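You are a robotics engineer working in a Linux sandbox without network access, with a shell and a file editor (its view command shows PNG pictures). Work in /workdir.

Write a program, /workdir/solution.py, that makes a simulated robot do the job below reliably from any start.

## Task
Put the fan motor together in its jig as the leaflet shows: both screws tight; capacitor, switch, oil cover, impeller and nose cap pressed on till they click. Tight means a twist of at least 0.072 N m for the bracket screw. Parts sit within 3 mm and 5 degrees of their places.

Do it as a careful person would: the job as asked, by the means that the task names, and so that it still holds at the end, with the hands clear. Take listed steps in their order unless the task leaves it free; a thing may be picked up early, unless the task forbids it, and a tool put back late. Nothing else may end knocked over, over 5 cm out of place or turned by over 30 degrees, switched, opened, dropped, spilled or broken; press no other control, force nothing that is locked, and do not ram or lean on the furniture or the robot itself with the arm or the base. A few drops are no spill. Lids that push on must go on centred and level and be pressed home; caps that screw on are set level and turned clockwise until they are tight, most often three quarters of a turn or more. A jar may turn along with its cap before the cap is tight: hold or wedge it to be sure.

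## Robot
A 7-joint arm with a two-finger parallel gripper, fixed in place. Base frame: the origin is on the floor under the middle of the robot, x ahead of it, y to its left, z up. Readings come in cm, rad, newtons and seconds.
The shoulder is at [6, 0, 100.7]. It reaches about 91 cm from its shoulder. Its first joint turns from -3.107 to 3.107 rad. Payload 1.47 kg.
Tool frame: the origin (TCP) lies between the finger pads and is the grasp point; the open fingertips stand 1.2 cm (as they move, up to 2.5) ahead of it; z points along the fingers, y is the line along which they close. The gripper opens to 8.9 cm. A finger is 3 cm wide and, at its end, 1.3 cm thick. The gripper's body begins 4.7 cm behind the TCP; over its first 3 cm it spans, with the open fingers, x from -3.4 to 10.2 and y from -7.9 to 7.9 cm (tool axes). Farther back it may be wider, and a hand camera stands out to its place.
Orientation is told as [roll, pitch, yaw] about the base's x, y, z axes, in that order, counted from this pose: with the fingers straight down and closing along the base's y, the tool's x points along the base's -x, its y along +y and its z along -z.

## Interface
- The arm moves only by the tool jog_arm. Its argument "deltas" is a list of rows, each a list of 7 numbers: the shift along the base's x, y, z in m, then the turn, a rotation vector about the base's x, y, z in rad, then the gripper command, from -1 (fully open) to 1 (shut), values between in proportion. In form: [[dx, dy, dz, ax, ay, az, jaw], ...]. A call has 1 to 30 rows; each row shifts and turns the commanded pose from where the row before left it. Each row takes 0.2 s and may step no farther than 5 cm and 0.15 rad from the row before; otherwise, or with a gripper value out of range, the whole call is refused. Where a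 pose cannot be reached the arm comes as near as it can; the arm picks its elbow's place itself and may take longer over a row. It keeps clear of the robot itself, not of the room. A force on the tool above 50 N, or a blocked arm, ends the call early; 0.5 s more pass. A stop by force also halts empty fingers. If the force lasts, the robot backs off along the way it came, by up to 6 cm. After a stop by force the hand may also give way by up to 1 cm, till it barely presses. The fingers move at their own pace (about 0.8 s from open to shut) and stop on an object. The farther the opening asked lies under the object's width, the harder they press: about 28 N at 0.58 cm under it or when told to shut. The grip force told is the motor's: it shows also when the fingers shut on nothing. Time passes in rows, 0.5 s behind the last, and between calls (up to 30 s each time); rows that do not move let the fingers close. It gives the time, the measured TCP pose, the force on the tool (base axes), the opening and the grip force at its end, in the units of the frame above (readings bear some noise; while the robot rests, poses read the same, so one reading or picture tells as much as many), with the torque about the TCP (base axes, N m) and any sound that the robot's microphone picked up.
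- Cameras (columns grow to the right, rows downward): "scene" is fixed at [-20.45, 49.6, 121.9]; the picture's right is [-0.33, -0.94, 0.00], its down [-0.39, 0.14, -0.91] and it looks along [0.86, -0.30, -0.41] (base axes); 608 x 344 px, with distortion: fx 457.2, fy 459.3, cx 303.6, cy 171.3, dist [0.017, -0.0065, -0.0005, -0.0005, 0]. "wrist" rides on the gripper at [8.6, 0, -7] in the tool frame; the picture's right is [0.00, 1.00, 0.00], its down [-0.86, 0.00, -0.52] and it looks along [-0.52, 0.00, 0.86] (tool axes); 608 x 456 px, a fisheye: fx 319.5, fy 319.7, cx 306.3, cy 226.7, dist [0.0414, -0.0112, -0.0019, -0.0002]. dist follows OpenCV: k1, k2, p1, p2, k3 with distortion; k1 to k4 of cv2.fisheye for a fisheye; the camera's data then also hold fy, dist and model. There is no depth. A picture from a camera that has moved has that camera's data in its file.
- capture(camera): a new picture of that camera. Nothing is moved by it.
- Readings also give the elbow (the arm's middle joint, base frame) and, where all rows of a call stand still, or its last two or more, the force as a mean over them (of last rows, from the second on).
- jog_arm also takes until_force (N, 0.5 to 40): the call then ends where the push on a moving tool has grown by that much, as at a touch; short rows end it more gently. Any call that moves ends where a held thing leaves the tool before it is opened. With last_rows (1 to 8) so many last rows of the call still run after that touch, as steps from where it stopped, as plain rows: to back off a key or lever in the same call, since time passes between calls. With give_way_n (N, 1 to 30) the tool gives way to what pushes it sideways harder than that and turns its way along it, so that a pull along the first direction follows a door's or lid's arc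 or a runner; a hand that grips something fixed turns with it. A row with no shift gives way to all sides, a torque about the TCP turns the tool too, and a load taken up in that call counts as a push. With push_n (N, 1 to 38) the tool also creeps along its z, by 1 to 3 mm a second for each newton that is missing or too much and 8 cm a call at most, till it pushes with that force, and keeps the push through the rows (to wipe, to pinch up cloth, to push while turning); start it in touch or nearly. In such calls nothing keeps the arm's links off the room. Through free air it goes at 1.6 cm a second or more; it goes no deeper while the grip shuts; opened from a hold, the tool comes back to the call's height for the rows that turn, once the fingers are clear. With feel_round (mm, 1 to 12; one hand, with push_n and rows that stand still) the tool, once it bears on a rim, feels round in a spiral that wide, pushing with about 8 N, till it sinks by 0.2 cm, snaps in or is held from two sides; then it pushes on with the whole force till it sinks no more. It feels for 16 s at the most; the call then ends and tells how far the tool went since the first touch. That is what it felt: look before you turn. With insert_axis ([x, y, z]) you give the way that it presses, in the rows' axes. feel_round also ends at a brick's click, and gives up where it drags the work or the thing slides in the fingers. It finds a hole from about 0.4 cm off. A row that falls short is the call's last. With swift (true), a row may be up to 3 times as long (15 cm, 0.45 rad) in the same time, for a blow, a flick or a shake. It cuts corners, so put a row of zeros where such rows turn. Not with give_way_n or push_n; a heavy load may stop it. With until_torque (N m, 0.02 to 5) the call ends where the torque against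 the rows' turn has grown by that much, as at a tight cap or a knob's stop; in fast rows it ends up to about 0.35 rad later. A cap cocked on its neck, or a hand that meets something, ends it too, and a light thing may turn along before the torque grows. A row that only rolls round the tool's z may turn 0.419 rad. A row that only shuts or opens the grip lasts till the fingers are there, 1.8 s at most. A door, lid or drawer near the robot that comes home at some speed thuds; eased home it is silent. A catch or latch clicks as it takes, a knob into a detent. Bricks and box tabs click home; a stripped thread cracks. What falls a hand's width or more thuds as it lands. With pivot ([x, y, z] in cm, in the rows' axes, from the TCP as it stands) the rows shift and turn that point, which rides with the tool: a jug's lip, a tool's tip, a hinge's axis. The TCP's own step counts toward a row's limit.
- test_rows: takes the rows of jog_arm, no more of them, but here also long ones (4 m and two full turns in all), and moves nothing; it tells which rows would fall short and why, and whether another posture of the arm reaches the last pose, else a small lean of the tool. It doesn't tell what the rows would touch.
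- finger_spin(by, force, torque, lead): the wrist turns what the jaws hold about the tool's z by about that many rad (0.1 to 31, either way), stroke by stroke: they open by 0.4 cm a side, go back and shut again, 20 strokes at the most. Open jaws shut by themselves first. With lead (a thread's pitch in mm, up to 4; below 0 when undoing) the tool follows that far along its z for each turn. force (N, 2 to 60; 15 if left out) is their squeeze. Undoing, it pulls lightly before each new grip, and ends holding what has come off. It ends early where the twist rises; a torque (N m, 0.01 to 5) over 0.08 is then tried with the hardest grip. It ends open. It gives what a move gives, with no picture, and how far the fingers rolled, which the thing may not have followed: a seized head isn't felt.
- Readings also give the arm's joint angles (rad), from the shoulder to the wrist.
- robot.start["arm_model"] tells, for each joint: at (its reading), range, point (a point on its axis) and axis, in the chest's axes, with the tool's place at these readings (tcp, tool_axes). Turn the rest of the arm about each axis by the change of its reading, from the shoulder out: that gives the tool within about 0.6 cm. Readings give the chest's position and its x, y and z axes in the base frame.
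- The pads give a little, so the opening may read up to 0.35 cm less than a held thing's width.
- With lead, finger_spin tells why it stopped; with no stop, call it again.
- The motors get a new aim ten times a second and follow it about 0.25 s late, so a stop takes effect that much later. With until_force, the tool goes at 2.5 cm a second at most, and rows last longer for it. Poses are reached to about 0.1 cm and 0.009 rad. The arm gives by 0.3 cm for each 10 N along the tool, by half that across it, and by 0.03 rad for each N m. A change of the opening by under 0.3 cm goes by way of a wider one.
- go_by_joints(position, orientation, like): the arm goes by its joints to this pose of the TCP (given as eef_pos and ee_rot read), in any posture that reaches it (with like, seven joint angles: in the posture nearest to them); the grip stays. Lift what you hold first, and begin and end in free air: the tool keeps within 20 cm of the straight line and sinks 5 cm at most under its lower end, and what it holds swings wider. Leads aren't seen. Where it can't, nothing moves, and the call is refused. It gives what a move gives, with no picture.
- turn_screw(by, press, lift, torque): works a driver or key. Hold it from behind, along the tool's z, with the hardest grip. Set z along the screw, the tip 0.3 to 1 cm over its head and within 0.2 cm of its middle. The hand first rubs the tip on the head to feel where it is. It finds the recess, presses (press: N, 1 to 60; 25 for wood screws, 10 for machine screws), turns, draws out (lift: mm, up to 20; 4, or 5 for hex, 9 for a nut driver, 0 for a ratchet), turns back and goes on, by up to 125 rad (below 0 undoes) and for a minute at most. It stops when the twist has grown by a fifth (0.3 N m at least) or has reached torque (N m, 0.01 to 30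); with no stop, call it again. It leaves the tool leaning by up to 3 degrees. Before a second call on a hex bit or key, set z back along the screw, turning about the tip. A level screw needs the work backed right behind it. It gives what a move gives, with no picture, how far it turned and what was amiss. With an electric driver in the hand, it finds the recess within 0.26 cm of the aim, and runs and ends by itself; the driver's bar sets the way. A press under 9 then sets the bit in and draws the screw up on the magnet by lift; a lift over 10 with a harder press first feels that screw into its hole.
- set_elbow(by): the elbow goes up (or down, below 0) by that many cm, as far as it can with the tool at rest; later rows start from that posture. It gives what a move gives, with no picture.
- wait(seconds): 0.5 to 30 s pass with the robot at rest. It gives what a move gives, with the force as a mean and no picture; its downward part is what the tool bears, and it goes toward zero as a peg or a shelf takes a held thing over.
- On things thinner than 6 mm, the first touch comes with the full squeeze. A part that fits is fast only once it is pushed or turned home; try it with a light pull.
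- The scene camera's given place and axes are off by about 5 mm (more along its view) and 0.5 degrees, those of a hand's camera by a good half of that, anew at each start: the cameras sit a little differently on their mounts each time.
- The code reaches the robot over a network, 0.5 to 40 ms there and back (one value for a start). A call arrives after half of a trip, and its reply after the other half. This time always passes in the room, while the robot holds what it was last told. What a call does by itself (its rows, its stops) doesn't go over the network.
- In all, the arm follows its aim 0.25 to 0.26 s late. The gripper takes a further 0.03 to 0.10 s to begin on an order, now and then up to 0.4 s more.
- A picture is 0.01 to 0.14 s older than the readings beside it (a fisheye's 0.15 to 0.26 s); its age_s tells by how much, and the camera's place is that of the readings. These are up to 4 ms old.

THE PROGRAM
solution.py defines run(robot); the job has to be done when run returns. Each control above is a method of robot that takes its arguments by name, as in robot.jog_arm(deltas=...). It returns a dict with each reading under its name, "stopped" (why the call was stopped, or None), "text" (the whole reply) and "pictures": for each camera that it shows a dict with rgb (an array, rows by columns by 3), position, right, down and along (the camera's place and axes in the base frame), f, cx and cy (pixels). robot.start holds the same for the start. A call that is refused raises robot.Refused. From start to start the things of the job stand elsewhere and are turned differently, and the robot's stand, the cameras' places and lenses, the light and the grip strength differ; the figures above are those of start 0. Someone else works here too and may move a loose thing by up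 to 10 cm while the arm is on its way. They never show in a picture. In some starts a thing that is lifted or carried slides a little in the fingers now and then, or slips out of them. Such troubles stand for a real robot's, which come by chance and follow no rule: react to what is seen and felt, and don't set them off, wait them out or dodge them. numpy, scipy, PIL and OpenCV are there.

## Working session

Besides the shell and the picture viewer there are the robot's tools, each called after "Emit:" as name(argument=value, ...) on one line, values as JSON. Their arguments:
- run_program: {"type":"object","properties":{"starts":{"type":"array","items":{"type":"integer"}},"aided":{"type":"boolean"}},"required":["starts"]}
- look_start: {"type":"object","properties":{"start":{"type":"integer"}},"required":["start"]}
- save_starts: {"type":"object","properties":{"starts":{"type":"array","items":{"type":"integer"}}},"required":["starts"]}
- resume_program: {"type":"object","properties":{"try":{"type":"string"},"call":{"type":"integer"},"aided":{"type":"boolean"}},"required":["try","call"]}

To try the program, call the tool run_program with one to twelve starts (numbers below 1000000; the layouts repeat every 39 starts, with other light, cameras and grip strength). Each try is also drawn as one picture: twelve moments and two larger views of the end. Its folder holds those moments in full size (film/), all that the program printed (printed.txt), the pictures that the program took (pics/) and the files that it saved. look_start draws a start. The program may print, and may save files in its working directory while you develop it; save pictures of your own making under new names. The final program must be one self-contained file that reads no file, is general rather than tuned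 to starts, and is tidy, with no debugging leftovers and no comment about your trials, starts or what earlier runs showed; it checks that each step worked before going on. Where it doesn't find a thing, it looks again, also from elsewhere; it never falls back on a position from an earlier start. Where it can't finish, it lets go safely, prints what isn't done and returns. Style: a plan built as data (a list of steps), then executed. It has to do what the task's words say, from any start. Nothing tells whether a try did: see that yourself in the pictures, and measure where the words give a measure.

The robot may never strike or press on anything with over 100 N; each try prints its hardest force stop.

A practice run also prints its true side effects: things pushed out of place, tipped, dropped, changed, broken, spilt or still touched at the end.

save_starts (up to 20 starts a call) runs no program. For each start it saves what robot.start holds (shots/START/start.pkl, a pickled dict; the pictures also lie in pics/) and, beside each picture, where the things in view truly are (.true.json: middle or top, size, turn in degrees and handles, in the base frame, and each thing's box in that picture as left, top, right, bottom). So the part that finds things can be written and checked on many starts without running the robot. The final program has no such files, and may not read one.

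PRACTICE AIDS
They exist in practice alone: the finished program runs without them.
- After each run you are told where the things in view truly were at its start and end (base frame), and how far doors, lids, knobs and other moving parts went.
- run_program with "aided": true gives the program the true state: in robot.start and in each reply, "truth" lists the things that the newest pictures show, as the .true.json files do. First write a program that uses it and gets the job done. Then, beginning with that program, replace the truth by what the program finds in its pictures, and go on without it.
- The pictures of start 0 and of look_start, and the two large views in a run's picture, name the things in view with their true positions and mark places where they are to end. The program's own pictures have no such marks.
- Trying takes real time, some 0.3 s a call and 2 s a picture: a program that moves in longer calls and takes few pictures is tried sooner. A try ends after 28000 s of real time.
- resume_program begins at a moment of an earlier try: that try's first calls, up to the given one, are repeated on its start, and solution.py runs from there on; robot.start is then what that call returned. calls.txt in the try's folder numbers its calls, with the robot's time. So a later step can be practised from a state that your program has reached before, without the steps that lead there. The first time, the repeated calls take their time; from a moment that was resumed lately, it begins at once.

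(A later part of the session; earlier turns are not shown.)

```bash
cd /workdir; ls; wc -l src/* dev/*
```

```text
dev
pics
runs
shots
solution.py
src
start0
tmp
tools_caps.py
tools_sheet.py
    230 src/10_geometry.py
    114 src/20_kit.py
    157 src/30_arm.py
     51 src/35_relief.py
    130 src/40_view.py
    113 src/50_fit.py
    147 src/55_find.py
      0 dev/__pycache__
     86 dev/base.py
     14 dev/cal.py
     37 dev/camlib.py
     47 dev/col.py
     23 dev/det.py
     40 dev/exp.py
     28 dev/fit1.py
     56 dev/fit2.py
     11 dev/fit3.py
     21 dev/fit4.py
     98 dev/fitlib.py
     22 dev/lib.py
     28 dev/survey.py
   1453 total
```

```bash
cd /workdir; cat src/10_geometry.py src/20_kit.py
```

```text
"""Puts the fan motor together in its jig.

Lengths are in cm, angles in rad, and poses are 4 x 4 matrices in the robot's base frame.
"""

from dataclasses import dataclass, field
from functools import cache, cached_property
from itertools import product

import cv2
import numpy as np
from scipy.spatial import cKDTree
from scipy.spatial.transform import Rotation

EX, EY, EZ = np.eye(3)
DEG = np.pi / 180


class Trouble(Exception):
    """Something did not go as it should."""


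# ---------------------------------------------------------------- geometry

def norm(v):
    return np.linalg.norm(v, axis=-1)


def unit(v):
    v = np.asarray(v, float)
    return v / (norm(v)[..., None] + 1e-12)


def turn(vector):
    vector = np.asarray(vector, float)
    return Rotation.from_rotvec(vector.reshape(-1, 3)).as_matrix().reshape(vector.shape + (3,))


def turn_between(a, b):
    """The rotation vector that takes the axes of pose a to those of pose b."""
    return Rotation.from_matrix(b[..., :3, :3] @ a[..., :3, :3].swapaxes(-1, -2)).as_rotvec()


def shortest_turn(a, b):
    """The rotation matrix that takes direction a to direction b."""
    a, b = unit(a), unit(b)
    axis = np.cross(a, b)
    return turn(np.arctan2(norm(axis), a @ b) * (unit(axis) if norm(axis) > 1e-6 else EX))


def wrap(angle, period=2 * np.pi):
    return (angle + period / 2) % period - period / 2


def pose(place=(0, 0, 0), axes=np.eye(3), yaw=0.0):
    """A pose, or a stack of poses: the axes turned about the vertical and set at a place."""
    place, axes = np.asarray(place, float), turn(np.multiply.outer(yaw, EZ)) @ axes
    m = np.zeros(np.broadcast_shapes(place.shape[:-1], axes.shape[:-2]) + (4, 4))
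    m[..., :3, :3], m[..., :3, 3], m[..., 3, 3] = axes, place, 1
    return m


def inverse(m):
    return np.linalg.inv(m)


def apply(m, points):
    points = np.asarray(points)
    if points.ndim == 1:
        return m[..., :3, :3] @ points + m[..., :3, 3]
    return points @ m[..., :3, :3].swapaxes(-1, -2) + m[..., None, :3, 3]


def shifted(m, by):
    return pose(m[..., :3, 3] + by, m[..., :3, :3])


def nudged(m, step, about):
    """The pose m after a shift by step[:3] and a turn by step[3:] about a point."""
    r = turn(step[3:])
    return pose(about + r @ (m[:3, 3] - about) + step[:3], r @ m[:3, :3])


def heading(m):
    return np.arctan2(m[..., 1, 0], m[..., 0, 0])


def ring(angles):
    return np.stack([np.cos(angles), np.sin(angles), np.zeros_like(angles)], -1)


def fractions(length, spacing):
    count = max(1, round(length / spacing))
    return (np.arange(count) + 0.5) / count


def span(a, b, spacing):
    return np.linspace(a, b, int(np.ceil(abs(b - a) / spacing)) + 1)


def lattice(*axes):
    return np.stack(np.meshgrid(*axes, indexing="ij"), -1).reshape(-1, len(axes))


def mirrored(boxes, axis=0):
    """The boxes and their mirror images."""
    boxes = np.array(boxes, float).reshape(-1, 3, 2)
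    other = boxes.copy()
    other[:, axis] = -boxes[:, axis, ::-1]
    return np.concatenate([boxes, other]).reshape(-1, 6).tolist()


class Shape:
    """A solid of boxes (x0, x1, y0, y1, z0, z1), rods along z (x, y, radius, z0, z1), balls (z, radius)
    and thin sheets (their outlines). Bores are rods that only add edges, lumps are rods without edges."""

    def __init__(self, boxes=(), rods=(), bores=(), lumps=(), balls=(), sheets=()):
        self.boxes = np.array(boxes, float).reshape(-1, 3, 2)
        self.rods, self.crisp = np.array([*rods, *lumps], float).reshape(-1, 5), rods
        self.bores, self.balls, self.sheets = bores, balls, sheets

    def distance(self, points):
        """The signed distance of points from the solid, sheets apart."""
        p = points[..., None, :]
        x, y, radius, z0, z1 = self.rods.T
        beyond = [np.maximum(self.boxes[:, :, 0] - p, p - self.boxes[:, :, 1]),
                  np.stack([np.hypot(p[..., 0] - x, p[..., 1] - y) - radius,
                            np.maximum(z0 - p[..., 2], p[..., 2] - z1)], -1)]
        found = [norm(d.clip(0)) + d.max(-1).clip(None, 0) for d in beyond]
        return np.concatenate(found + [norm(p - z * EZ) - r for z, r in self.balls], -1).min(-1)

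    def hides(self, points, eye):
        """Which of the points does the solid hide from the eye?"""
        p = points[:, None, :]
        d = np.where(np.abs(eye - p) < 1e-9, 1e-9, eye - p)
        a, b = (self.boxes[:, :, 0] - p) / d, (self.boxes[:, :, 1] - p) / d
        hidden = (np.minimum(a, b).max(-1).clip(0) < np.maximum(a, b).min(-1).clip(None, 1)).any(1)
        off, flat = p[..., :2] - self.rods[:, :2], d[..., :2]
        aa, ab = (flat ** 2).sum(-1), (off * flat).sum(-1)
        root = np.sqrt((ab ** 2 - aa * ((off ** 2).sum(-1) - self.rods[:, 2] ** 2)).clip(0))
        a, b = (self.rods[:, 3] - p[..., 2]) / d[..., 2], (self.rods[:, 4] - p[..., 2]) / d[..., 2]
        hidden |= (np.maximum((-ab - root) / aa, np.minimum(a, b)).clip(0)
                   < np.minimum((-ab + root) / aa, np.maximum(a, b)).clip(None, 1)).any(1)
        p, d = p[:, 0], d[:, 0]
        for z, radius in self.balls:
            nearest = (((z * EZ - p) * d).sum(1) / (d * d).sum(1)).clip(0, 1)
            hidden |= norm(p + nearest[:, None] * d - z * EZ) < radius
        for outline in self.sheets:
            middle = outline.mean(0)
            normal = np.linalg.svd(outline - middle)[2][2]
            meet = p + (((middle - p) @ normal) / (d @ normal))[:, None] * d
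            sides = np.cross(np.roll(outline, -1, 0) - outline, meet[:, None] - outline) @ normal
            hidden |= ((sides > 0).all(1) | (sides < 0).all(1)) & (((meet - p) * unit(d)).sum(1) > 0.4)
        return hidden

    @cache
    def creases(self, spacing):
        found = []
        for box, axis, sj, sk in product(self.boxes, range(3), (0, 1), (0, 1)):
            j, k = (axis + 1) % 3, (axis + 2) % 3
            length = box[axis, 1] - box[axis, 0]
            along = box[axis, 0] + length * fractions(length, spacing)
            p, out = np.empty((len(along), 3)), np.zeros(3)
            p[:, axis], p[:, j], p[:, k] = along, box[j, sj], box[k, sk]
            out[j], out[k] = 2 * sj - 1, 2 * sk - 1
            found.append((p, np.eye(3)[axis], out))
        for rounds, sign in ((self.crisp, 1), (self.bores, -0.2)):
            for x, y, radius, z0, z1 in rounds:
                out = ring(2 * np.pi * fractions(max(2 * np.pi * radius, 8 * spacing), spacing))
                found += [(out * radius + (x, y, z), np.cross(EZ, out), out * sign + EZ * up)
                          for z, up in ((z0, -1), (z1, 1))]
        for outline in self.sheets:
            found += [(a + fractions(norm(b - a), spacing)[:, None] * (b - a), unit(b - a), 0 * EZ)
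                      for a, b in zip(outline[:-1], outline[1:])]
        return self._joined(found)

    @staticmethod
    def _joined(found):
        return [np.concatenate([np.broadcast_to(f[i], f[0].shape) for f in found]) for i in range(3)]

    def edges(self, eye, spacing):
        """Points on the edges and outlines that the eye sees, and the edges' directions there."""
        found = [self.creases(spacing)]
        for x, y, radius, z0, z1 in self.crisp:
            towards = np.arctan2(eye[1] - y, eye[0] - x)
            half = np.arccos(min(1, radius / (np.hypot(eye[0] - x, eye[1] - y) + 1e-9)))
            heights = z0 + (z1 - z0) * fractions(z1 - z0, spacing)
            found += [(out * radius + (x, y, 0) + heights[:, None] * EZ, EZ, out)
                      for out in ring(towards + np.array([-half, half]))]
        for z, radius in self.balls:
            ray = eye - z * EZ
            sine = min(1, radius / norm(ray))
            round_it = ring(2 * np.pi * fractions(2 * np.pi * radius, spacing)) @ shortest_turn(EZ, ray).T
            out = round_it * np.sqrt(1 - sine ** 2) + unit(ray) * sine
            found.append((out * radius + z * EZ, np.cross(unit(ray), round_it), out))
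        points, tangents, out = self._joined(found)
        seen = ~self.hides(points + 0.02 * out, eye)
        return points[seen], tangents[seen], out[seen]

    @cache
    def skin(self, spacing):
        """Points spread over the surface, corners and rims included."""
        def circle(radius, x, y, z):
            count = max(2 * np.pi * radius, 6 * spacing) if radius > 0 else 0
            return ring(2 * np.pi * fractions(count, spacing)) * radius + (x, y, z)

        found = []
        for box in self.boxes:
            p = lattice(*[span(*side, spacing) for side in box])
            found.append(p[((p == box[:, 0]) | (p == box[:, 1])).any(1)])
        for x, y, radius, z0, z1 in self.rods:
            found += [circle(radius, x, y, z) for z in span(z0, z1, spacing)]
            found += [circle(r, x, y, z) for r in span(0, radius, spacing)[:-1] for z in (z0, z1)]
        for z, radius in self.balls:
            found += [circle(radius * np.sin(a), 0, 0, z + radius * np.cos(a))
                      for a in span(0, np.pi, spacing / radius)]
        for outline in self.sheets:
            rim = np.concatenate([np.linspace(a, b, int(norm(b - a) / spacing) + 2)[:-1]
                                  for a, b in zip(outline, np.roll(outline, -1, 0))])
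            found += [rim + t * (outline.mean(0) - rim) for t in span(0, 0.97, spacing / 3)]
        points = np.concatenate(found)
        return points[self.distance(points) > -0.02]

    @cached_property
    def pieces(self):
        """Clouds of points whose convex hulls make up the shape."""
        circle = ring(np.arange(12) * 30 * DEG)
        return ([lattice(*box) for box in self.boxes] + list(self.sheets)
                + [np.r_[circle * r + (x, y, z0), circle * r + (x, y, z1)] for x, y, r, z0, z1 in self.rods]
                + [Shape(balls=[ball]).skin(0.5) for ball in self.balls])


# ---------------------------------------------------------------- the kit

TABLE = 74.0
BENCH_FRONT, BENCH_RIGHT = -11.4, 30.0

# Each colour is a stretch in (log red/green, log blue/green), counted from the bench top's, and its spread.
PALETTE = {
    "bench": ((-0.02, -0.02), (0.01, 0.0), 0.03),
    "grey": ((0.11, 0.07), (0.2, 0.12), 0.035),
    "wood": ((0.3, -0.12), (0.47, -0.33), 0.055),
    "copper": ((0.35, 0.02), (0.8, -0.35), 0.07),
    "brass": ((0.22, -0.4), (0.5, -1.5), 0.11),
    "red": ((0.65, 0.05), (2.2, 0.1), 0.08),
    "blue": ((-0.05, 0.35), (-0.6, 1.0), 0.1),
    "teal": ((-0.22, 0.09), (-1.4, 0.09), 0.04),
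    "green": ((-0.15, -0.25), (-0.5, -0.7), 0.09),
}


@dataclass(eq=False)
class Kind:
    """What a kind of thing looks like and how it can lie."""
    shape: Shape
    colours: tuple = ()
    downs: tuple = ((0, 0, -1),)    # its own directions that can point down when it rests
    folds: int = 1                  # how many ways round its z are alike; 0 for a round thing
    reversible: bool = False        # the same upside down
    marks: tuple = ()               # spots of another colour

    @cached_property
    def middle(self):
        heights = self.shape.skin(0.3)[:, 2]
        return EZ * (heights.min() + heights.max()) / 2

    @cached_property
    def size(self):
        return norm(self.shape.skin(0.3) - self.middle).max()

    @cached_property
    def probes(self):
        """Points on the thing, and points just outside it."""
        chance, skin = np.random.default_rng(0), self.shape.skin(0.1)
        for x, y, radius, _, _ in self.shape.bores:
            skin = skin[np.hypot(skin[:, 0] - x, skin[:, 1] - y) > radius * (radius > 0.5)]
        around = chance.uniform(skin.min(0) - 0.7, skin.max(0) + 0.7, (6000, 3))
        away = cKDTree(skin).query(around)[0]
        around = around[(away > 0.3) & (away < 0.7) & (self.shape.distance(around) > 0)]
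        return chance.choice(skin, 140, replace=False).astype(np.float32), around[:140].astype(np.float32)


def corner_screws(x, y, top):
    return [(sx * (x - 0.6), sy * (y - 0.6), 0.26, top - 0.05, top + 0.02) for sx in (-1, 1) for sy in (-1, 1)]


def pair(x, y, radius, z0, z1, middle=0.0):
    return [(middle - x, y, radius, z0, z1), (middle + x, y, radius, z0, z1)]


def tube(radius, bore, height):
    return Shape(rods=[(0, 0, radius, 0, height)], bores=[(0, 0, bore, 0, height)])


UPRIGHT, UPENDED, SIDEWAYS = (0, 0, -1), (0, 0, 1), (0, -1, 0)
BLADE = np.array([(1.5, 0.9, 1.1), (3.4, 2.6, 1.17), (4.38, 3.04, 1.14), (5.7, 2.5, 1.06), (6.57, 0.93, 0.76),
                  (6.57, -0.93, 0.53), (5.7, -2.5, 0.33), (4.38, -3.04, 0.2), (3.4, -2.6, 0.19), (1.5, -0.9, 0.2)])

JIG = Kind(Shape([(-6.98, 6.98, -6.47, 6.47, 0, 1.2)] + mirrored([
    (1.38, 6, 2.36, 3.24, 1.2, 1.8), (5.14, 6, -3.25, 2.36, 1.2, 1.8), (4.02, 5.14, -3.25, -2.35, 1.2, 1.8)]),
    bores=corner_screws(6.98, 6.47, 1.2)))
HOLDER = Kind(Shape([(-7.52, 7.52, -2.27, 2.27, 0, 2.07)], pair(2.15, 0, 0.36, 2.07, 3.04, 2.64),
                    [(-4.52, 0, 0.55, 0, 2.07)] + corner_screws(7.5, 2.25, 2.07)))
STRIP = Kind(Shape([(-6.02, 6.02, -1.52, 1.52, 0, 1.17)], bores=corner_screws(6, 1.5, 1.17)
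                   + pair(0.7, 0, 0.21, 0, 1.17, -2.73) + pair(0.5, 0, 0.21, 0, 1.17, 3.15)))
SCREWDRIVER = Kind(Shape(rods=[(0, 0, 1.55, 0, 5.5), (0, 0, 1.35, 5.5, 10.3), (0, 0, 0.3, 10.3, 20.4)]),
                   ("grey", "green"), (SIDEWAYS,), 0, marks=(((0, 0, 0.8), "green"), ((0, 0, 9), "green")))
FOOT = Kind(Shape(
    [(-4.98, 4.98, -2.19, 2.19, 0, 1.21), (-1.67, 1.67, -5.37, -2.19, 0, 0.42), (-1.52, 1.52, -5.31, -3.68, 0.42, 1.28),
     (-1.18, 1.18, 2.19, 5.38, 0, 0.42), (-1.12, 1.12, 3.81, 5.38, 0.42, 1.28)],
    pair(4, 0, 0.59, 1.97, 5.59) + pair(4, 0, 0.86, 1.21, 1.97),
    [(0, 0, 0.94, 0.4, 1.21)] + pair(4, 0, 0.23, 4, 5.59) + pair(0.71, -4.5, 0.22, 0.6, 1.28)
    + pair(0.5, 4.6, 0.22, 0.6, 1.28)),
    ("grey", "brass"), (UPRIGHT, (0, 0.63, 0.78), (0, -0.63, 0.78)), marks=(((0, 4.6, 1), "brass"), ((0, -4.5, 1), "grey")))
CAPACITOR = Kind(Shape([(-1.68, 1.68, -0.71, 0.71, 0.68, 3.17)], pair(0.7, 0, 0.08, 0, 0.68)),
                 ("grey",), (SIDEWAYS, (1, 0, 0), UPENDED), 2)
SWITCH = Kind(Shape([(-1, 1, -0.75, 0.75, 0.68, 2.67)], pair(0.5, 0, 0.08, 0, 0.68) + [(0, 0, 0.31, 2.67, 3.17)]),
              ("brass",), (SIDEWAYS, (1, 0, 0)), 2, marks=(((0, 0, 3), "grey"),))
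PLAIN_BUSH = Kind(tube(0.87, 0.55, 1.6), ("brass",), (UPRIGHT, SIDEWAYS), 0, True)
STATOR = Kind(Shape(rods=[(0, 0, 2.79, 0.47, 3.06)] + pair(4, 0, 0.94, 0.47, 3.0), lumps=[(0, 0, 2.3, 0, 3.55)],
                    bores=pair(4, 0, 0.72, 0.47, 3.0)),
              ("grey", "copper"), (UPRIGHT, SIDEWAYS), 2, True, (((0, 2.1, 3.3), "copper"), ((0, -2.1, 3.3), "copper")))
ROTOR = Kind(Shape(rods=[(0, 0, 0.5, 0, 1.63), (0, 0, 1.35, 1.63, 3.84), (0, 0, 0.49, 3.84, 7.32),
                         (0, 0, 0.29, 7.32, 10.6)]), ("grey",), (UPRIGHT, SIDEWAYS, (0, -1, 0.157)), 0)
SPACER = Kind(tube(0.8, 0.53, 1.02), ("red",), (UPRIGHT, SIDEWAYS), 0, True)
TOP_BRACKET = Kind(Shape([(-5, 5, -1.5, 1.5, 0.55, 1.33)], lumps=pair(4, 0, 0.9, 0, 0.55),
                         bores=[(0, 0, 0.91, 0.55, 1.33)] + pair(4, 0, 0.32, 0.55, 1.33)),
                   ("grey",), (UPRIGHT, UPENDED, SIDEWAYS), 2)
SCREW = Kind(Shape(rods=[(0, 0, 0.24, 0, 1.63), (0, 0, 0.44, 1.63, 1.99)]),
             ("speck",), (UPRIGHT, UPENDED, (0, -1, -0.123)), 0)
FLANGED_BUSH = Kind(Shape(rods=[(0, 0, 0.84, 0, 0.9), (0, 0, 1.25, 0.9, 1.71)], bores=[(0, 0, 0.54, 0, 1.71)]),
                    ("brass",), (UPRIGHT, UPENDED, SIDEWAYS, (0, -1, -0.45)), 0)
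OIL_COVER = Kind(tube(1.6, 0.53, 1.22), ("blue",), (UPRIGHT, SIDEWAYS), 0)
IMPELLER = Kind(Shape(rods=[(0, 0, 1.6, 0, 2.18)], bores=[(0, 0, 0.37, 0, 2.18)],
                      sheets=[BLADE @ turn(EZ * a * DEG).T for a in (0, 120, 240)]), ("teal",), (UPRIGHT, UPENDED), 3)
NOSE_CAP = Kind(Shape(rods=[(0, 0, 1.11, 0, 1.1)], balls=[(1.08, 1.06)]), ("grey",), (UPRIGHT, SIDEWAYS), 0)

FIXTURES = {"jig": (JIG, (0, 0)), "holder": (HOLDER, (17.535, 9.99)), "strip": (STRIP, (16.53, 4.29))}

# The loose things, in the order in which they are looked for: a found one explains its part of the pictures.
LOOSE = {"impeller": IMPELLER, "oil cover": OIL_COVER, "spacer": SPACER, "foot bracket": FOOT,
         "screwdriver": SCREWDRIVER, "stator": STATOR, "top bracket": TOP_BRACKET, "rotor": ROTOR, "switch": SWITCH,
         "flanged bush": FLANGED_BUSH, "plain bush": PLAIN_BUSH, "capacitor": CAPACITOR, "nose cap": NOSE_CAP,
         "first screw": SCREW, "second screw": SCREW}
```

```bash
cd /workdir; cat src/30_arm.py src/35_relief.py src/40_view.py
```

```text
# ---------------------------------------------------------------- the arm and its hand

WIDE_OPEN = 8.85
LENS = pose((8.6, 0, -7), turn(-31.2 * DEG * EY) @ turn(90 * DEG * EZ))


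def fingertip(opening):
    """How far the fingertips stand ahead of the TCP."""
    return np.sqrt(5.5 ** 2 - (opening / 2 - 0.9035) ** 2) - 3.004


def aimed(bearing, tilt):
    """Tool axes with the camera's side towards a bearing and the fingers leaning that way by a tilt."""
    return turn(np.multiply.outer(bearing, EZ)) @ turn(np.multiply.outer(tilt, -EY)) @ np.diag([1.0, -1, -1])


@cache
def fingers(opening):
    side, tip = opening / 2, fingertip(opening)
    return Shape(mirrored([(-1.52, 1.52, side, side + 1.3, tip - 1.3, tip),
                           (-1.52, 1.52, side, side + 1.7, tip - 3.8, tip - 1.3),
                           (-1.52, 1.52, side + 0.3, side + 4.3, tip - 7, tip - 3.8)], axis=1))


PALM = Shape([(-3.8, 3.8, -5.6, 5.6, -15, -4.3), (-1.8, 1.8, -8.9, 8.9, -10, -4.5),
              (3.8, 11.3, -2.8, 2.8, -14, -6.5), (-6.1, -3.8, -2.1, 2.1, -13, -7.6)], [(0, 0, 4.5, -28, -15)])
JOINT = Shape(balls=[(0, 6.5)])


@cache
def hand_points(opening):
    """Points on the hand, in the tool's axes."""
    return np.concatenate([fingers(opening).skin(0.5), PALM.skin(1.3)]).astype(np.float32)


class Chain:
    """The arm's kinematics. Solutions twist the upper arm and the forearm as little as they can."""

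    def __init__(self, start):
        model = start["arm_model"]
        chest = pose(start["chest position"], np.transpose(start["chest axes"]))
        self.home, self.range = np.array(model["at"]), np.array(model["range"])
        self.points, self.axes = apply(chest, model["point"]), unit(model["axis"]) @ chest[:3, :3].T
        self.tool = chest @ pose(model["tcp"], np.transpose(model["tool_axes"]))
        self.shoulder = self.points[0]

    def forward(self, joints):
        """The tool's poses, and the joints' places and axes, for rows of joint angles."""
        frame, points, axes = np.tile(np.eye(4), (len(joints), 1, 1)), [], []
        for point, axis, angle in zip(self.points, self.axes, (joints - self.home).T):
            points.append(apply(frame, point))
            axes.append(frame[:, :3, :3] @ axis)
            r = turn(np.outer(angle, axis))
            frame = frame @ pose(point - r @ point, r)
        return frame @ self.tool, np.stack(points, 1), np.stack(axes, 1)

    def guess(self, tools):
        """Rough joint angles for tool poses, with the elbow up."""
        wrist = apply(tools, -25 * EZ) - self.shoulder
        bearing = np.arctan2(wrist[:, 1], wrist[:, 0])
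        lift = ((norm(wrist[:, :2]) - 33) / 32).clip(-0.2, 1.2)
        ahead, left, up = (turn(np.outer(-bearing, EZ)) @ tools[:, :3, 2:3])[..., 0].T
        below = -ahead * np.cos(lift) - up * np.sin(lift)
        bend = np.copysign(np.arcsin(np.hypot(left, below).clip(0, 1)), below)
        twist = np.arctan2(left * np.sign(bend), np.abs(below) + 0.1)
        joints = np.c_[bearing, 0.4 + 0.3 * lift, 0 * lift, 2.4 - 0.7 * lift, twist, bend, 0 * lift]
        roll = self.forward(joints)[0][:, :3, :2].swapaxes(1, 2) @ tools[:, :3, :2]
        joints[:, 6] = np.arctan2(roll[:, 1, 0] - roll[:, 0, 1], roll[:, 0, 0] + roll[:, 1, 1])
        return joints

    def solve(self, tools, seed=None):
        """Joint angles for a stack of tool poses, and which of them the arm reaches with ease."""
        joints = self.guess(tools) if seed is None else np.zeros((len(tools), 7)) + seed
        straight = np.array([0, 0, 8e-4, 0, 1.5e-4, 0, 0])
        busy, miss = np.arange(len(tools)), np.ones(len(tools))
        for _ in range(30):
            reached, points, axes = self.forward(joints[busy])
            error = np.c_[(tools[busy, :3, 3] - reached[:, :3, 3]) / 30, turn_between(reached, tools[busy])]
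            slope = np.concatenate([np.cross(axes, reached[:, None, :3, 3] - points) / 30, axes], 2)
            pull = slope @ error[..., None] - (straight * joints[busy])[..., None]
            step = np.linalg.solve(slope @ slope.swapaxes(1, 2) + np.diag(straight + 3e-4), pull)[..., 0]
            size = np.abs(step).max(1)
            joints[busy] += step * np.minimum(1, 0.4 / (size + 1e-9))[:, None]
            miss[busy] = norm(error)
            busy = busy[size > 4e-3]
            if not len(busy):
                break
        joints[:, 6] = wrap(joints[:, 6])
        inside = ((joints > self.range[:, 0] + 0.1) & (joints < self.range[:, 1] - 0.1)).all(1)
        return joints, inside & (miss < 8e-3) & (joints[:, 3] > 0.7) & (np.abs(joints[:, [2, 4]]) < (0.8, 2.2)).all(1)

    def link_points(self, joints):
        """Points on the wrist, the forearm and the elbow."""
        points = self.forward(joints)[1]
        wrist, elbow = points[:, 5, None], points[:, 3, None]
        return np.concatenate([wrist + t * (elbow - wrist) + JOINT.skin(3.0) for t in (0, 0.3, 1)], 1)


class Arm:
    """Moves the arm and keeps its last readings."""

    READINGS = np.diag([-1.0, 1, -1])

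    def __init__(self, robot):
        self.robot, self.chain, self.reply = robot, Chain(robot.start), robot.start
        self.aim, self.jaw = self.tool, -1.0

    @property
    def tool(self):
        return pose(self.reply["eef_pos"], Rotation.from_euler("xyz", self.reply["ee_rot"]).as_matrix() @ self.READINGS)

    @property
    def joints(self):
        return np.array(self.reply["joint angles"])

    @property
    def opening(self):
        return self.reply["gripper_width"]

    def call(self, control, **arguments):
        """Works a control and tells why it stopped early, if it did."""
        try:
            self.reply = getattr(self.robot, control)(**arguments)
        except self.robot.Refused as refusal:
            raise Trouble(f"the robot refused: {refusal}") from None
        if self.reply["stopped"]:
            self.aim = self.tool
        return self.reply["stopped"]

    def jog(self, goal, step=3.0, **guards):
        """Moves in a straight line."""
        shift, twist = goal[:3, 3] - self.aim[:3, 3], turn_between(self.aim, goal)
        count = int(max(1, np.ceil(norm(shift) / step), np.ceil(norm(twist) / 0.14)))
        rows = [[*(shift / count / 100).tolist(), *(twist / count).tolist(), self.jaw]] * count
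        for first in range(0, count, 30):
            if self.call("jog_arm", deltas=rows[first:first + 30], **guards):
                return self.reply["stopped"]
        self.aim = goal
        return None

    def swing(self, goal, joints):
        """Moves by the joints."""
        angles = Rotation.from_matrix(goal[:3, :3] @ self.READINGS).as_euler("xyz")
        self.aim = goal
        return self.call("go_by_joints", position=goal[:3, 3].tolist(), orientation=angles.tolist(),
                         like=joints.tolist())

    def grip(self, opening):
        """Opens the fingers so far; at zero they squeeze."""
        self.jaw = float(np.clip(1 - (opening + 0.05) / 4.45, -1, 1)) if opening else 1.0
        self.call("jog_arm", deltas=[[0.0] * 6 + [self.jaw]])

    def picture(self, camera="wrist"):
        self.call("wait", seconds=0.5)
        return self.robot.capture(camera=camera)["pictures"][camera]


# ---------------------------------------------------------------- free space

class Relief:
    """A map of heights over and around the bench, in the jig's axes."""

    CELL, CORNER, CELLS = 0.1, np.array([-62.0, -70.0]), (1020, 1200)

    def __init__(self, bench, heights=None):
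        self.bench, self.back, self.widened = bench, inverse(bench).astype(np.float32), {}
        self.heights = np.zeros(self.CELLS, np.float32) if heights is None else heights

    @classmethod
    def of_room(cls, bench, shoulder, leaflet, doubt=0.0):
        """The wall, the door, the leaflet, the neighbouring kit and the robot's own stand."""
        u, v = np.indices(cls.CELLS) * cls.CELL + cls.CORNER[:, None, None]
        base = apply(inverse(bench), shoulder)
        from_base = np.hypot(u - base[0], v - base[1])
        leaning = (v - leaflet[0] - leaflet[1] * u + 0.3 + doubt) * 1.45
        heights = np.max([
            200.0 * ((u > 33.6 - doubt) | ((u > 29.6 - doubt) & (v < -4.4 + doubt))),
            leaning.clip(0, 28) * (np.abs(u - 2) < 25 + doubt),
            leaning.clip(0, 28) * (u < -33),
            2.5 * ((u < -29.6 + doubt) & (v > 7.5 - doubt)) + 3.5 * ((u < -31 + doubt) & (v > 8 - doubt)),
            2.5 * (u < -34 + doubt), 9.0 * (u < -39 + doubt),
            3.0 * (from_base < 24) + 35.0 * (from_base < 11)], 0)
        return cls(bench, heights.astype(np.float32))

    def cells(self, local):
        index = ((local[..., :2] - self.CORNER.astype(np.float32)) / self.CELL + 0.5).astype(np.int32)
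        return index[..., 0].clip(0, self.CELLS[0] - 1), index[..., 1].clip(0, self.CELLS[1] - 1)

    def adding(self, things):
        heights = self.heights.copy()
        for thing in things:
            local = apply(self.back @ thing.pose, thing.kind.shape.skin(0.1))
            np.maximum.at(heights, self.cells(local), local[:, 2].astype(np.float32))
        return Relief(self.bench, heights)

    def height_at(self, point):
        u, v = self.cells(apply(self.back, point))
        return self.heights[max(u - 1, 0):u + 2, max(v - 1, 0):v + 2].max()

    def headroom(self, poses, points, margin=0.0):
        """For each pose, how far its points keep above all that stands within a margin of them."""
        if margin not in self.widened:
            width = 2 * round(margin / self.CELL) + 1
            self.widened[margin] = cv2.dilate(self.heights, cv2.getStructuringElement(cv2.MORPH_ELLIPSE, (width, width)))
        local = apply((self.back @ poses).astype(np.float32), points.astype(np.float32))
        return (local[..., 2] - self.widened[margin][self.cells(local)]).min(-1)


# ---------------------------------------------------------------- pictures

class View:
    """A picture, with the camera's pose and the hand that stands in its way."""

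    def __init__(self, picture, tool=None, opening=WIDE_OPEN, mount=np.eye(4)):
        self.rgb, self.tool, self.fingers = picture["rgb"], tool, fingers(round(opening, 1))
        self.focal = np.array([picture["f"], picture.get("fy", picture["f"])])
        self.centre = np.array([picture["cx"], picture["cy"]])
        self.lens, self.fisheye = picture.get("dist", np.zeros(5)), picture.get("model") == "fisheye"
        axes = Rotation.from_matrix(np.transpose([picture[k] for k in ("right", "down", "along")])).as_matrix()
        self.told = pose(picture["position"], axes)
        self.pose = self.told @ mount

    @property
    def eye(self):
        return self.pose[:3, 3]

    def project(self, points):
        """Pixels of points; those far off the axis land outside the picture."""
        local = (points - self.eye) @ self.pose[:3, :3]
        radius = np.hypot(local[..., 0], local[..., 1]) + 1e-9
        angle, k = np.arctan2(radius, local[..., 2]), self.lens
        if self.fisheye:
            square = angle.clip(0, 1.3) ** 2
            spread = angle * (1 + square * (k[0] + square * (k[1] + square * (k[2] + square * k[3]))))
        else:
            flat = np.tan(angle.clip(0, 1.0))
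            spread = flat * (1 + k[0] * flat ** 2 + k[1] * flat ** 4)
        return local[..., :2] * (spread / radius)[..., None] * self.focal + self.centre

    @staticmethod
    def sample(image, pixels, method=cv2.INTER_LINEAR):
        pixels = pixels.astype(np.float32)
        return cv2.remap(image, pixels[..., 0], pixels[..., 1], method)

    def shows(self, pixels):
        """Which pixels lie in the picture's sharp part, above the gripper's body?"""
        height, width = self.rgb.shape[:2]
        inside = (pixels > 5).all(-1) & (pixels < (width - 6, height * (0.89 if self.fisheye else 0.98))).all(-1)
        return inside & (norm((pixels - self.centre) / self.focal) < 1.08)

    def unhidden(self, points, things):
        """The indices of the points that are in the picture, with neither a finger nor a thing before them."""
        kept = np.flatnonzero(self.shows(self.project(points)) & (points[:, 2] > TABLE - 0.15))
        middle = points.mean(0)
        ray, size = unit(middle - self.eye), norm(points - middle).max()
        screens = [(self.fingers, self.tool)] + [(thing.kind.shape, thing.pose) for thing in things
                                                 if norm(np.cross(thing.middle - self.eye, ray)) < thing.kind.size + size]
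        for shape, place in screens:
            back = inverse(place)
            kept = kept[~shape.hides(apply(back, points[kept]), apply(back, self.eye))]
        return kept

    @cached_property
    def tones(self):
        """The picture with dark parts and colours brought out, for finding edges."""
        root = np.sqrt(cv2.GaussianBlur(self.rgb.astype(np.float32), (0, 0), 0.6) + 10)
        return 2 * root - root.mean(-1, keepdims=True)

    @cached_property
    def clear(self):
        """1 where a pixel shows the room, 0 where it shows the hand."""
        height, width = self.rgb.shape[:2]
        mask = self.shows(np.stack(np.meshgrid(np.arange(width), np.arange(height)), -1)).astype(np.uint8)
        if self.tool is not None:
            self.blot(mask, self.tool, self.fingers.pieces, 9)
        return mask.astype(np.float32)

    def blot(self, mask, place, pieces, rim):
        """Clears the pixels of a mask that convex pieces cover, and a rim round them."""
        for piece in pieces:
            pixels = self.project(apply(place, (piece[:, None] + piece).reshape(-1, 3) / 2))
            outline = cv2.convexHull(pixels.round().astype(np.int32))
            cv2.fillConvexPoly(mask, outline, 0)
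            cv2.polylines(mask, [outline], True, 0, rim)

    @cached_property
    def logs(self):
        """Per pixel: log brightness, log red over green and log blue over green."""
        red, green, blue = np.log(cv2.GaussianBlur(self.rgb.astype(np.float32), (0, 0), 0.8) + 6).transpose(2, 0, 1)
        return np.stack([(red + green + blue) / 3, red - green, blue - green], -1)

    def paint(self, bench, green):
        """Works out how likely each pixel is of each colour, given the bench top's own green."""
        hue, odds = self.logs[..., 1:] - green[1:].astype(np.float32), {}
        grain = 0.012 * np.exp(green[0] - self.logs[..., 0]).astype(np.float32)
        for name, (start, end, spread) in PALETTE.items():
            start, way = np.float32(start), np.float32(end) - np.float32(start)
            off = hue - start - ((hue - start) @ way / (way @ way)).clip(0, 1)[..., None] * way
            odds[name] = (1 + (off ** 2).sum(-1) / (4 * (spread ** 2 + grain ** 2))) ** -4
        total = sum(odds.values()) + 1e-3
        self.colours = {name: value / total for name, value in odds.items()}
        top = np.ones(total.shape, np.uint8)
        for u, v in lattice(np.arange(BENCH_RIGHT, -50, -5), np.arange(BENCH_FRONT, 28, 5)):
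            self.blot(top, bench, [lattice((u - 5, u), (v, v + 5), (0,))], 1)
        unusual = 0
        for width in (17, 31):
            usual = np.log(cv2.medianBlur(self.rgb, width).astype(np.float32) + 6)
            odd = self.logs - np.stack([usual.mean(-1), usual[..., 0] - usual[..., 1], usual[..., 2] - usual[..., 1]], -1)
            unusual = np.maximum(unusual, (norm(odd * np.float32([1, 3, 3])) / 0.25 - 0.4).clip(0, 1))
        pale = self.colours["grey"] + 0.5 * (self.colours["bench"] + self.colours["wood"] + self.colours["copper"])
        self.colours["speck"] = cv2.GaussianBlur(unusual * pale, (0, 0), 1.0)
        self.colours["grey"] *= np.where(top, 0.35 + 0.65 * unusual, 1).astype(np.float32)

    def flatten(self, image, points):
        """An image's values at a sheet of points, and how much they count."""
        pixels = self.project(points)
        return self.sample(image, pixels), self.sample(self.clear, pixels)

    def nearest_edges(self, points, tangents, reach):
        """For points on edges: how many pixels off the picture's edge lies, how sure that is,
        and how that offset changes as the point moves."""
        pixels = self.project(points)
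        slopes = np.stack([self.project(points + 0.01 * axis) - pixels for axis in np.eye(3)], -1) / 0.01
        along = unit((slopes @ tangents[..., None])[..., 0])
        across = along[:, ::-1] * (-1, 1)
        half = max(2, int(2.5 * reach))
        steps = np.arange(-half - 1, half + 1.01, 0.5)
        line = pixels[:, None] + across[:, None] * steps[:, None]
        profile = sum(self.sample(self.tones, line + k * along[:, None], cv2.INTER_CUBIC) for k in (-1, 0, 1)) / 3
        change = norm(profile[:, 2:] - profile[:, :-2])
        before, here, after, steps = change[:, :-2], change[:, 1:-1], change[:, 2:], steps[2:-2]
        merit = ((here >= after) & (here > before)) * here.clip(0, 1) * np.exp(-0.5 * (steps / reach) ** 2)
        best = np.arange(len(points)), merit.argmax(1)
        offset = steps[best[1]] + 0.25 * (before - after)[best] / (before - 2 * here + after)[best].clip(None, -1e-6)
        weight = (merit[best] > 0) * ((here[best] - 0.12) / 0.5).clip(0, 1)
        return offset.clip(-half, half), weight, (across[:, None] @ slopes)[:, 0]
```

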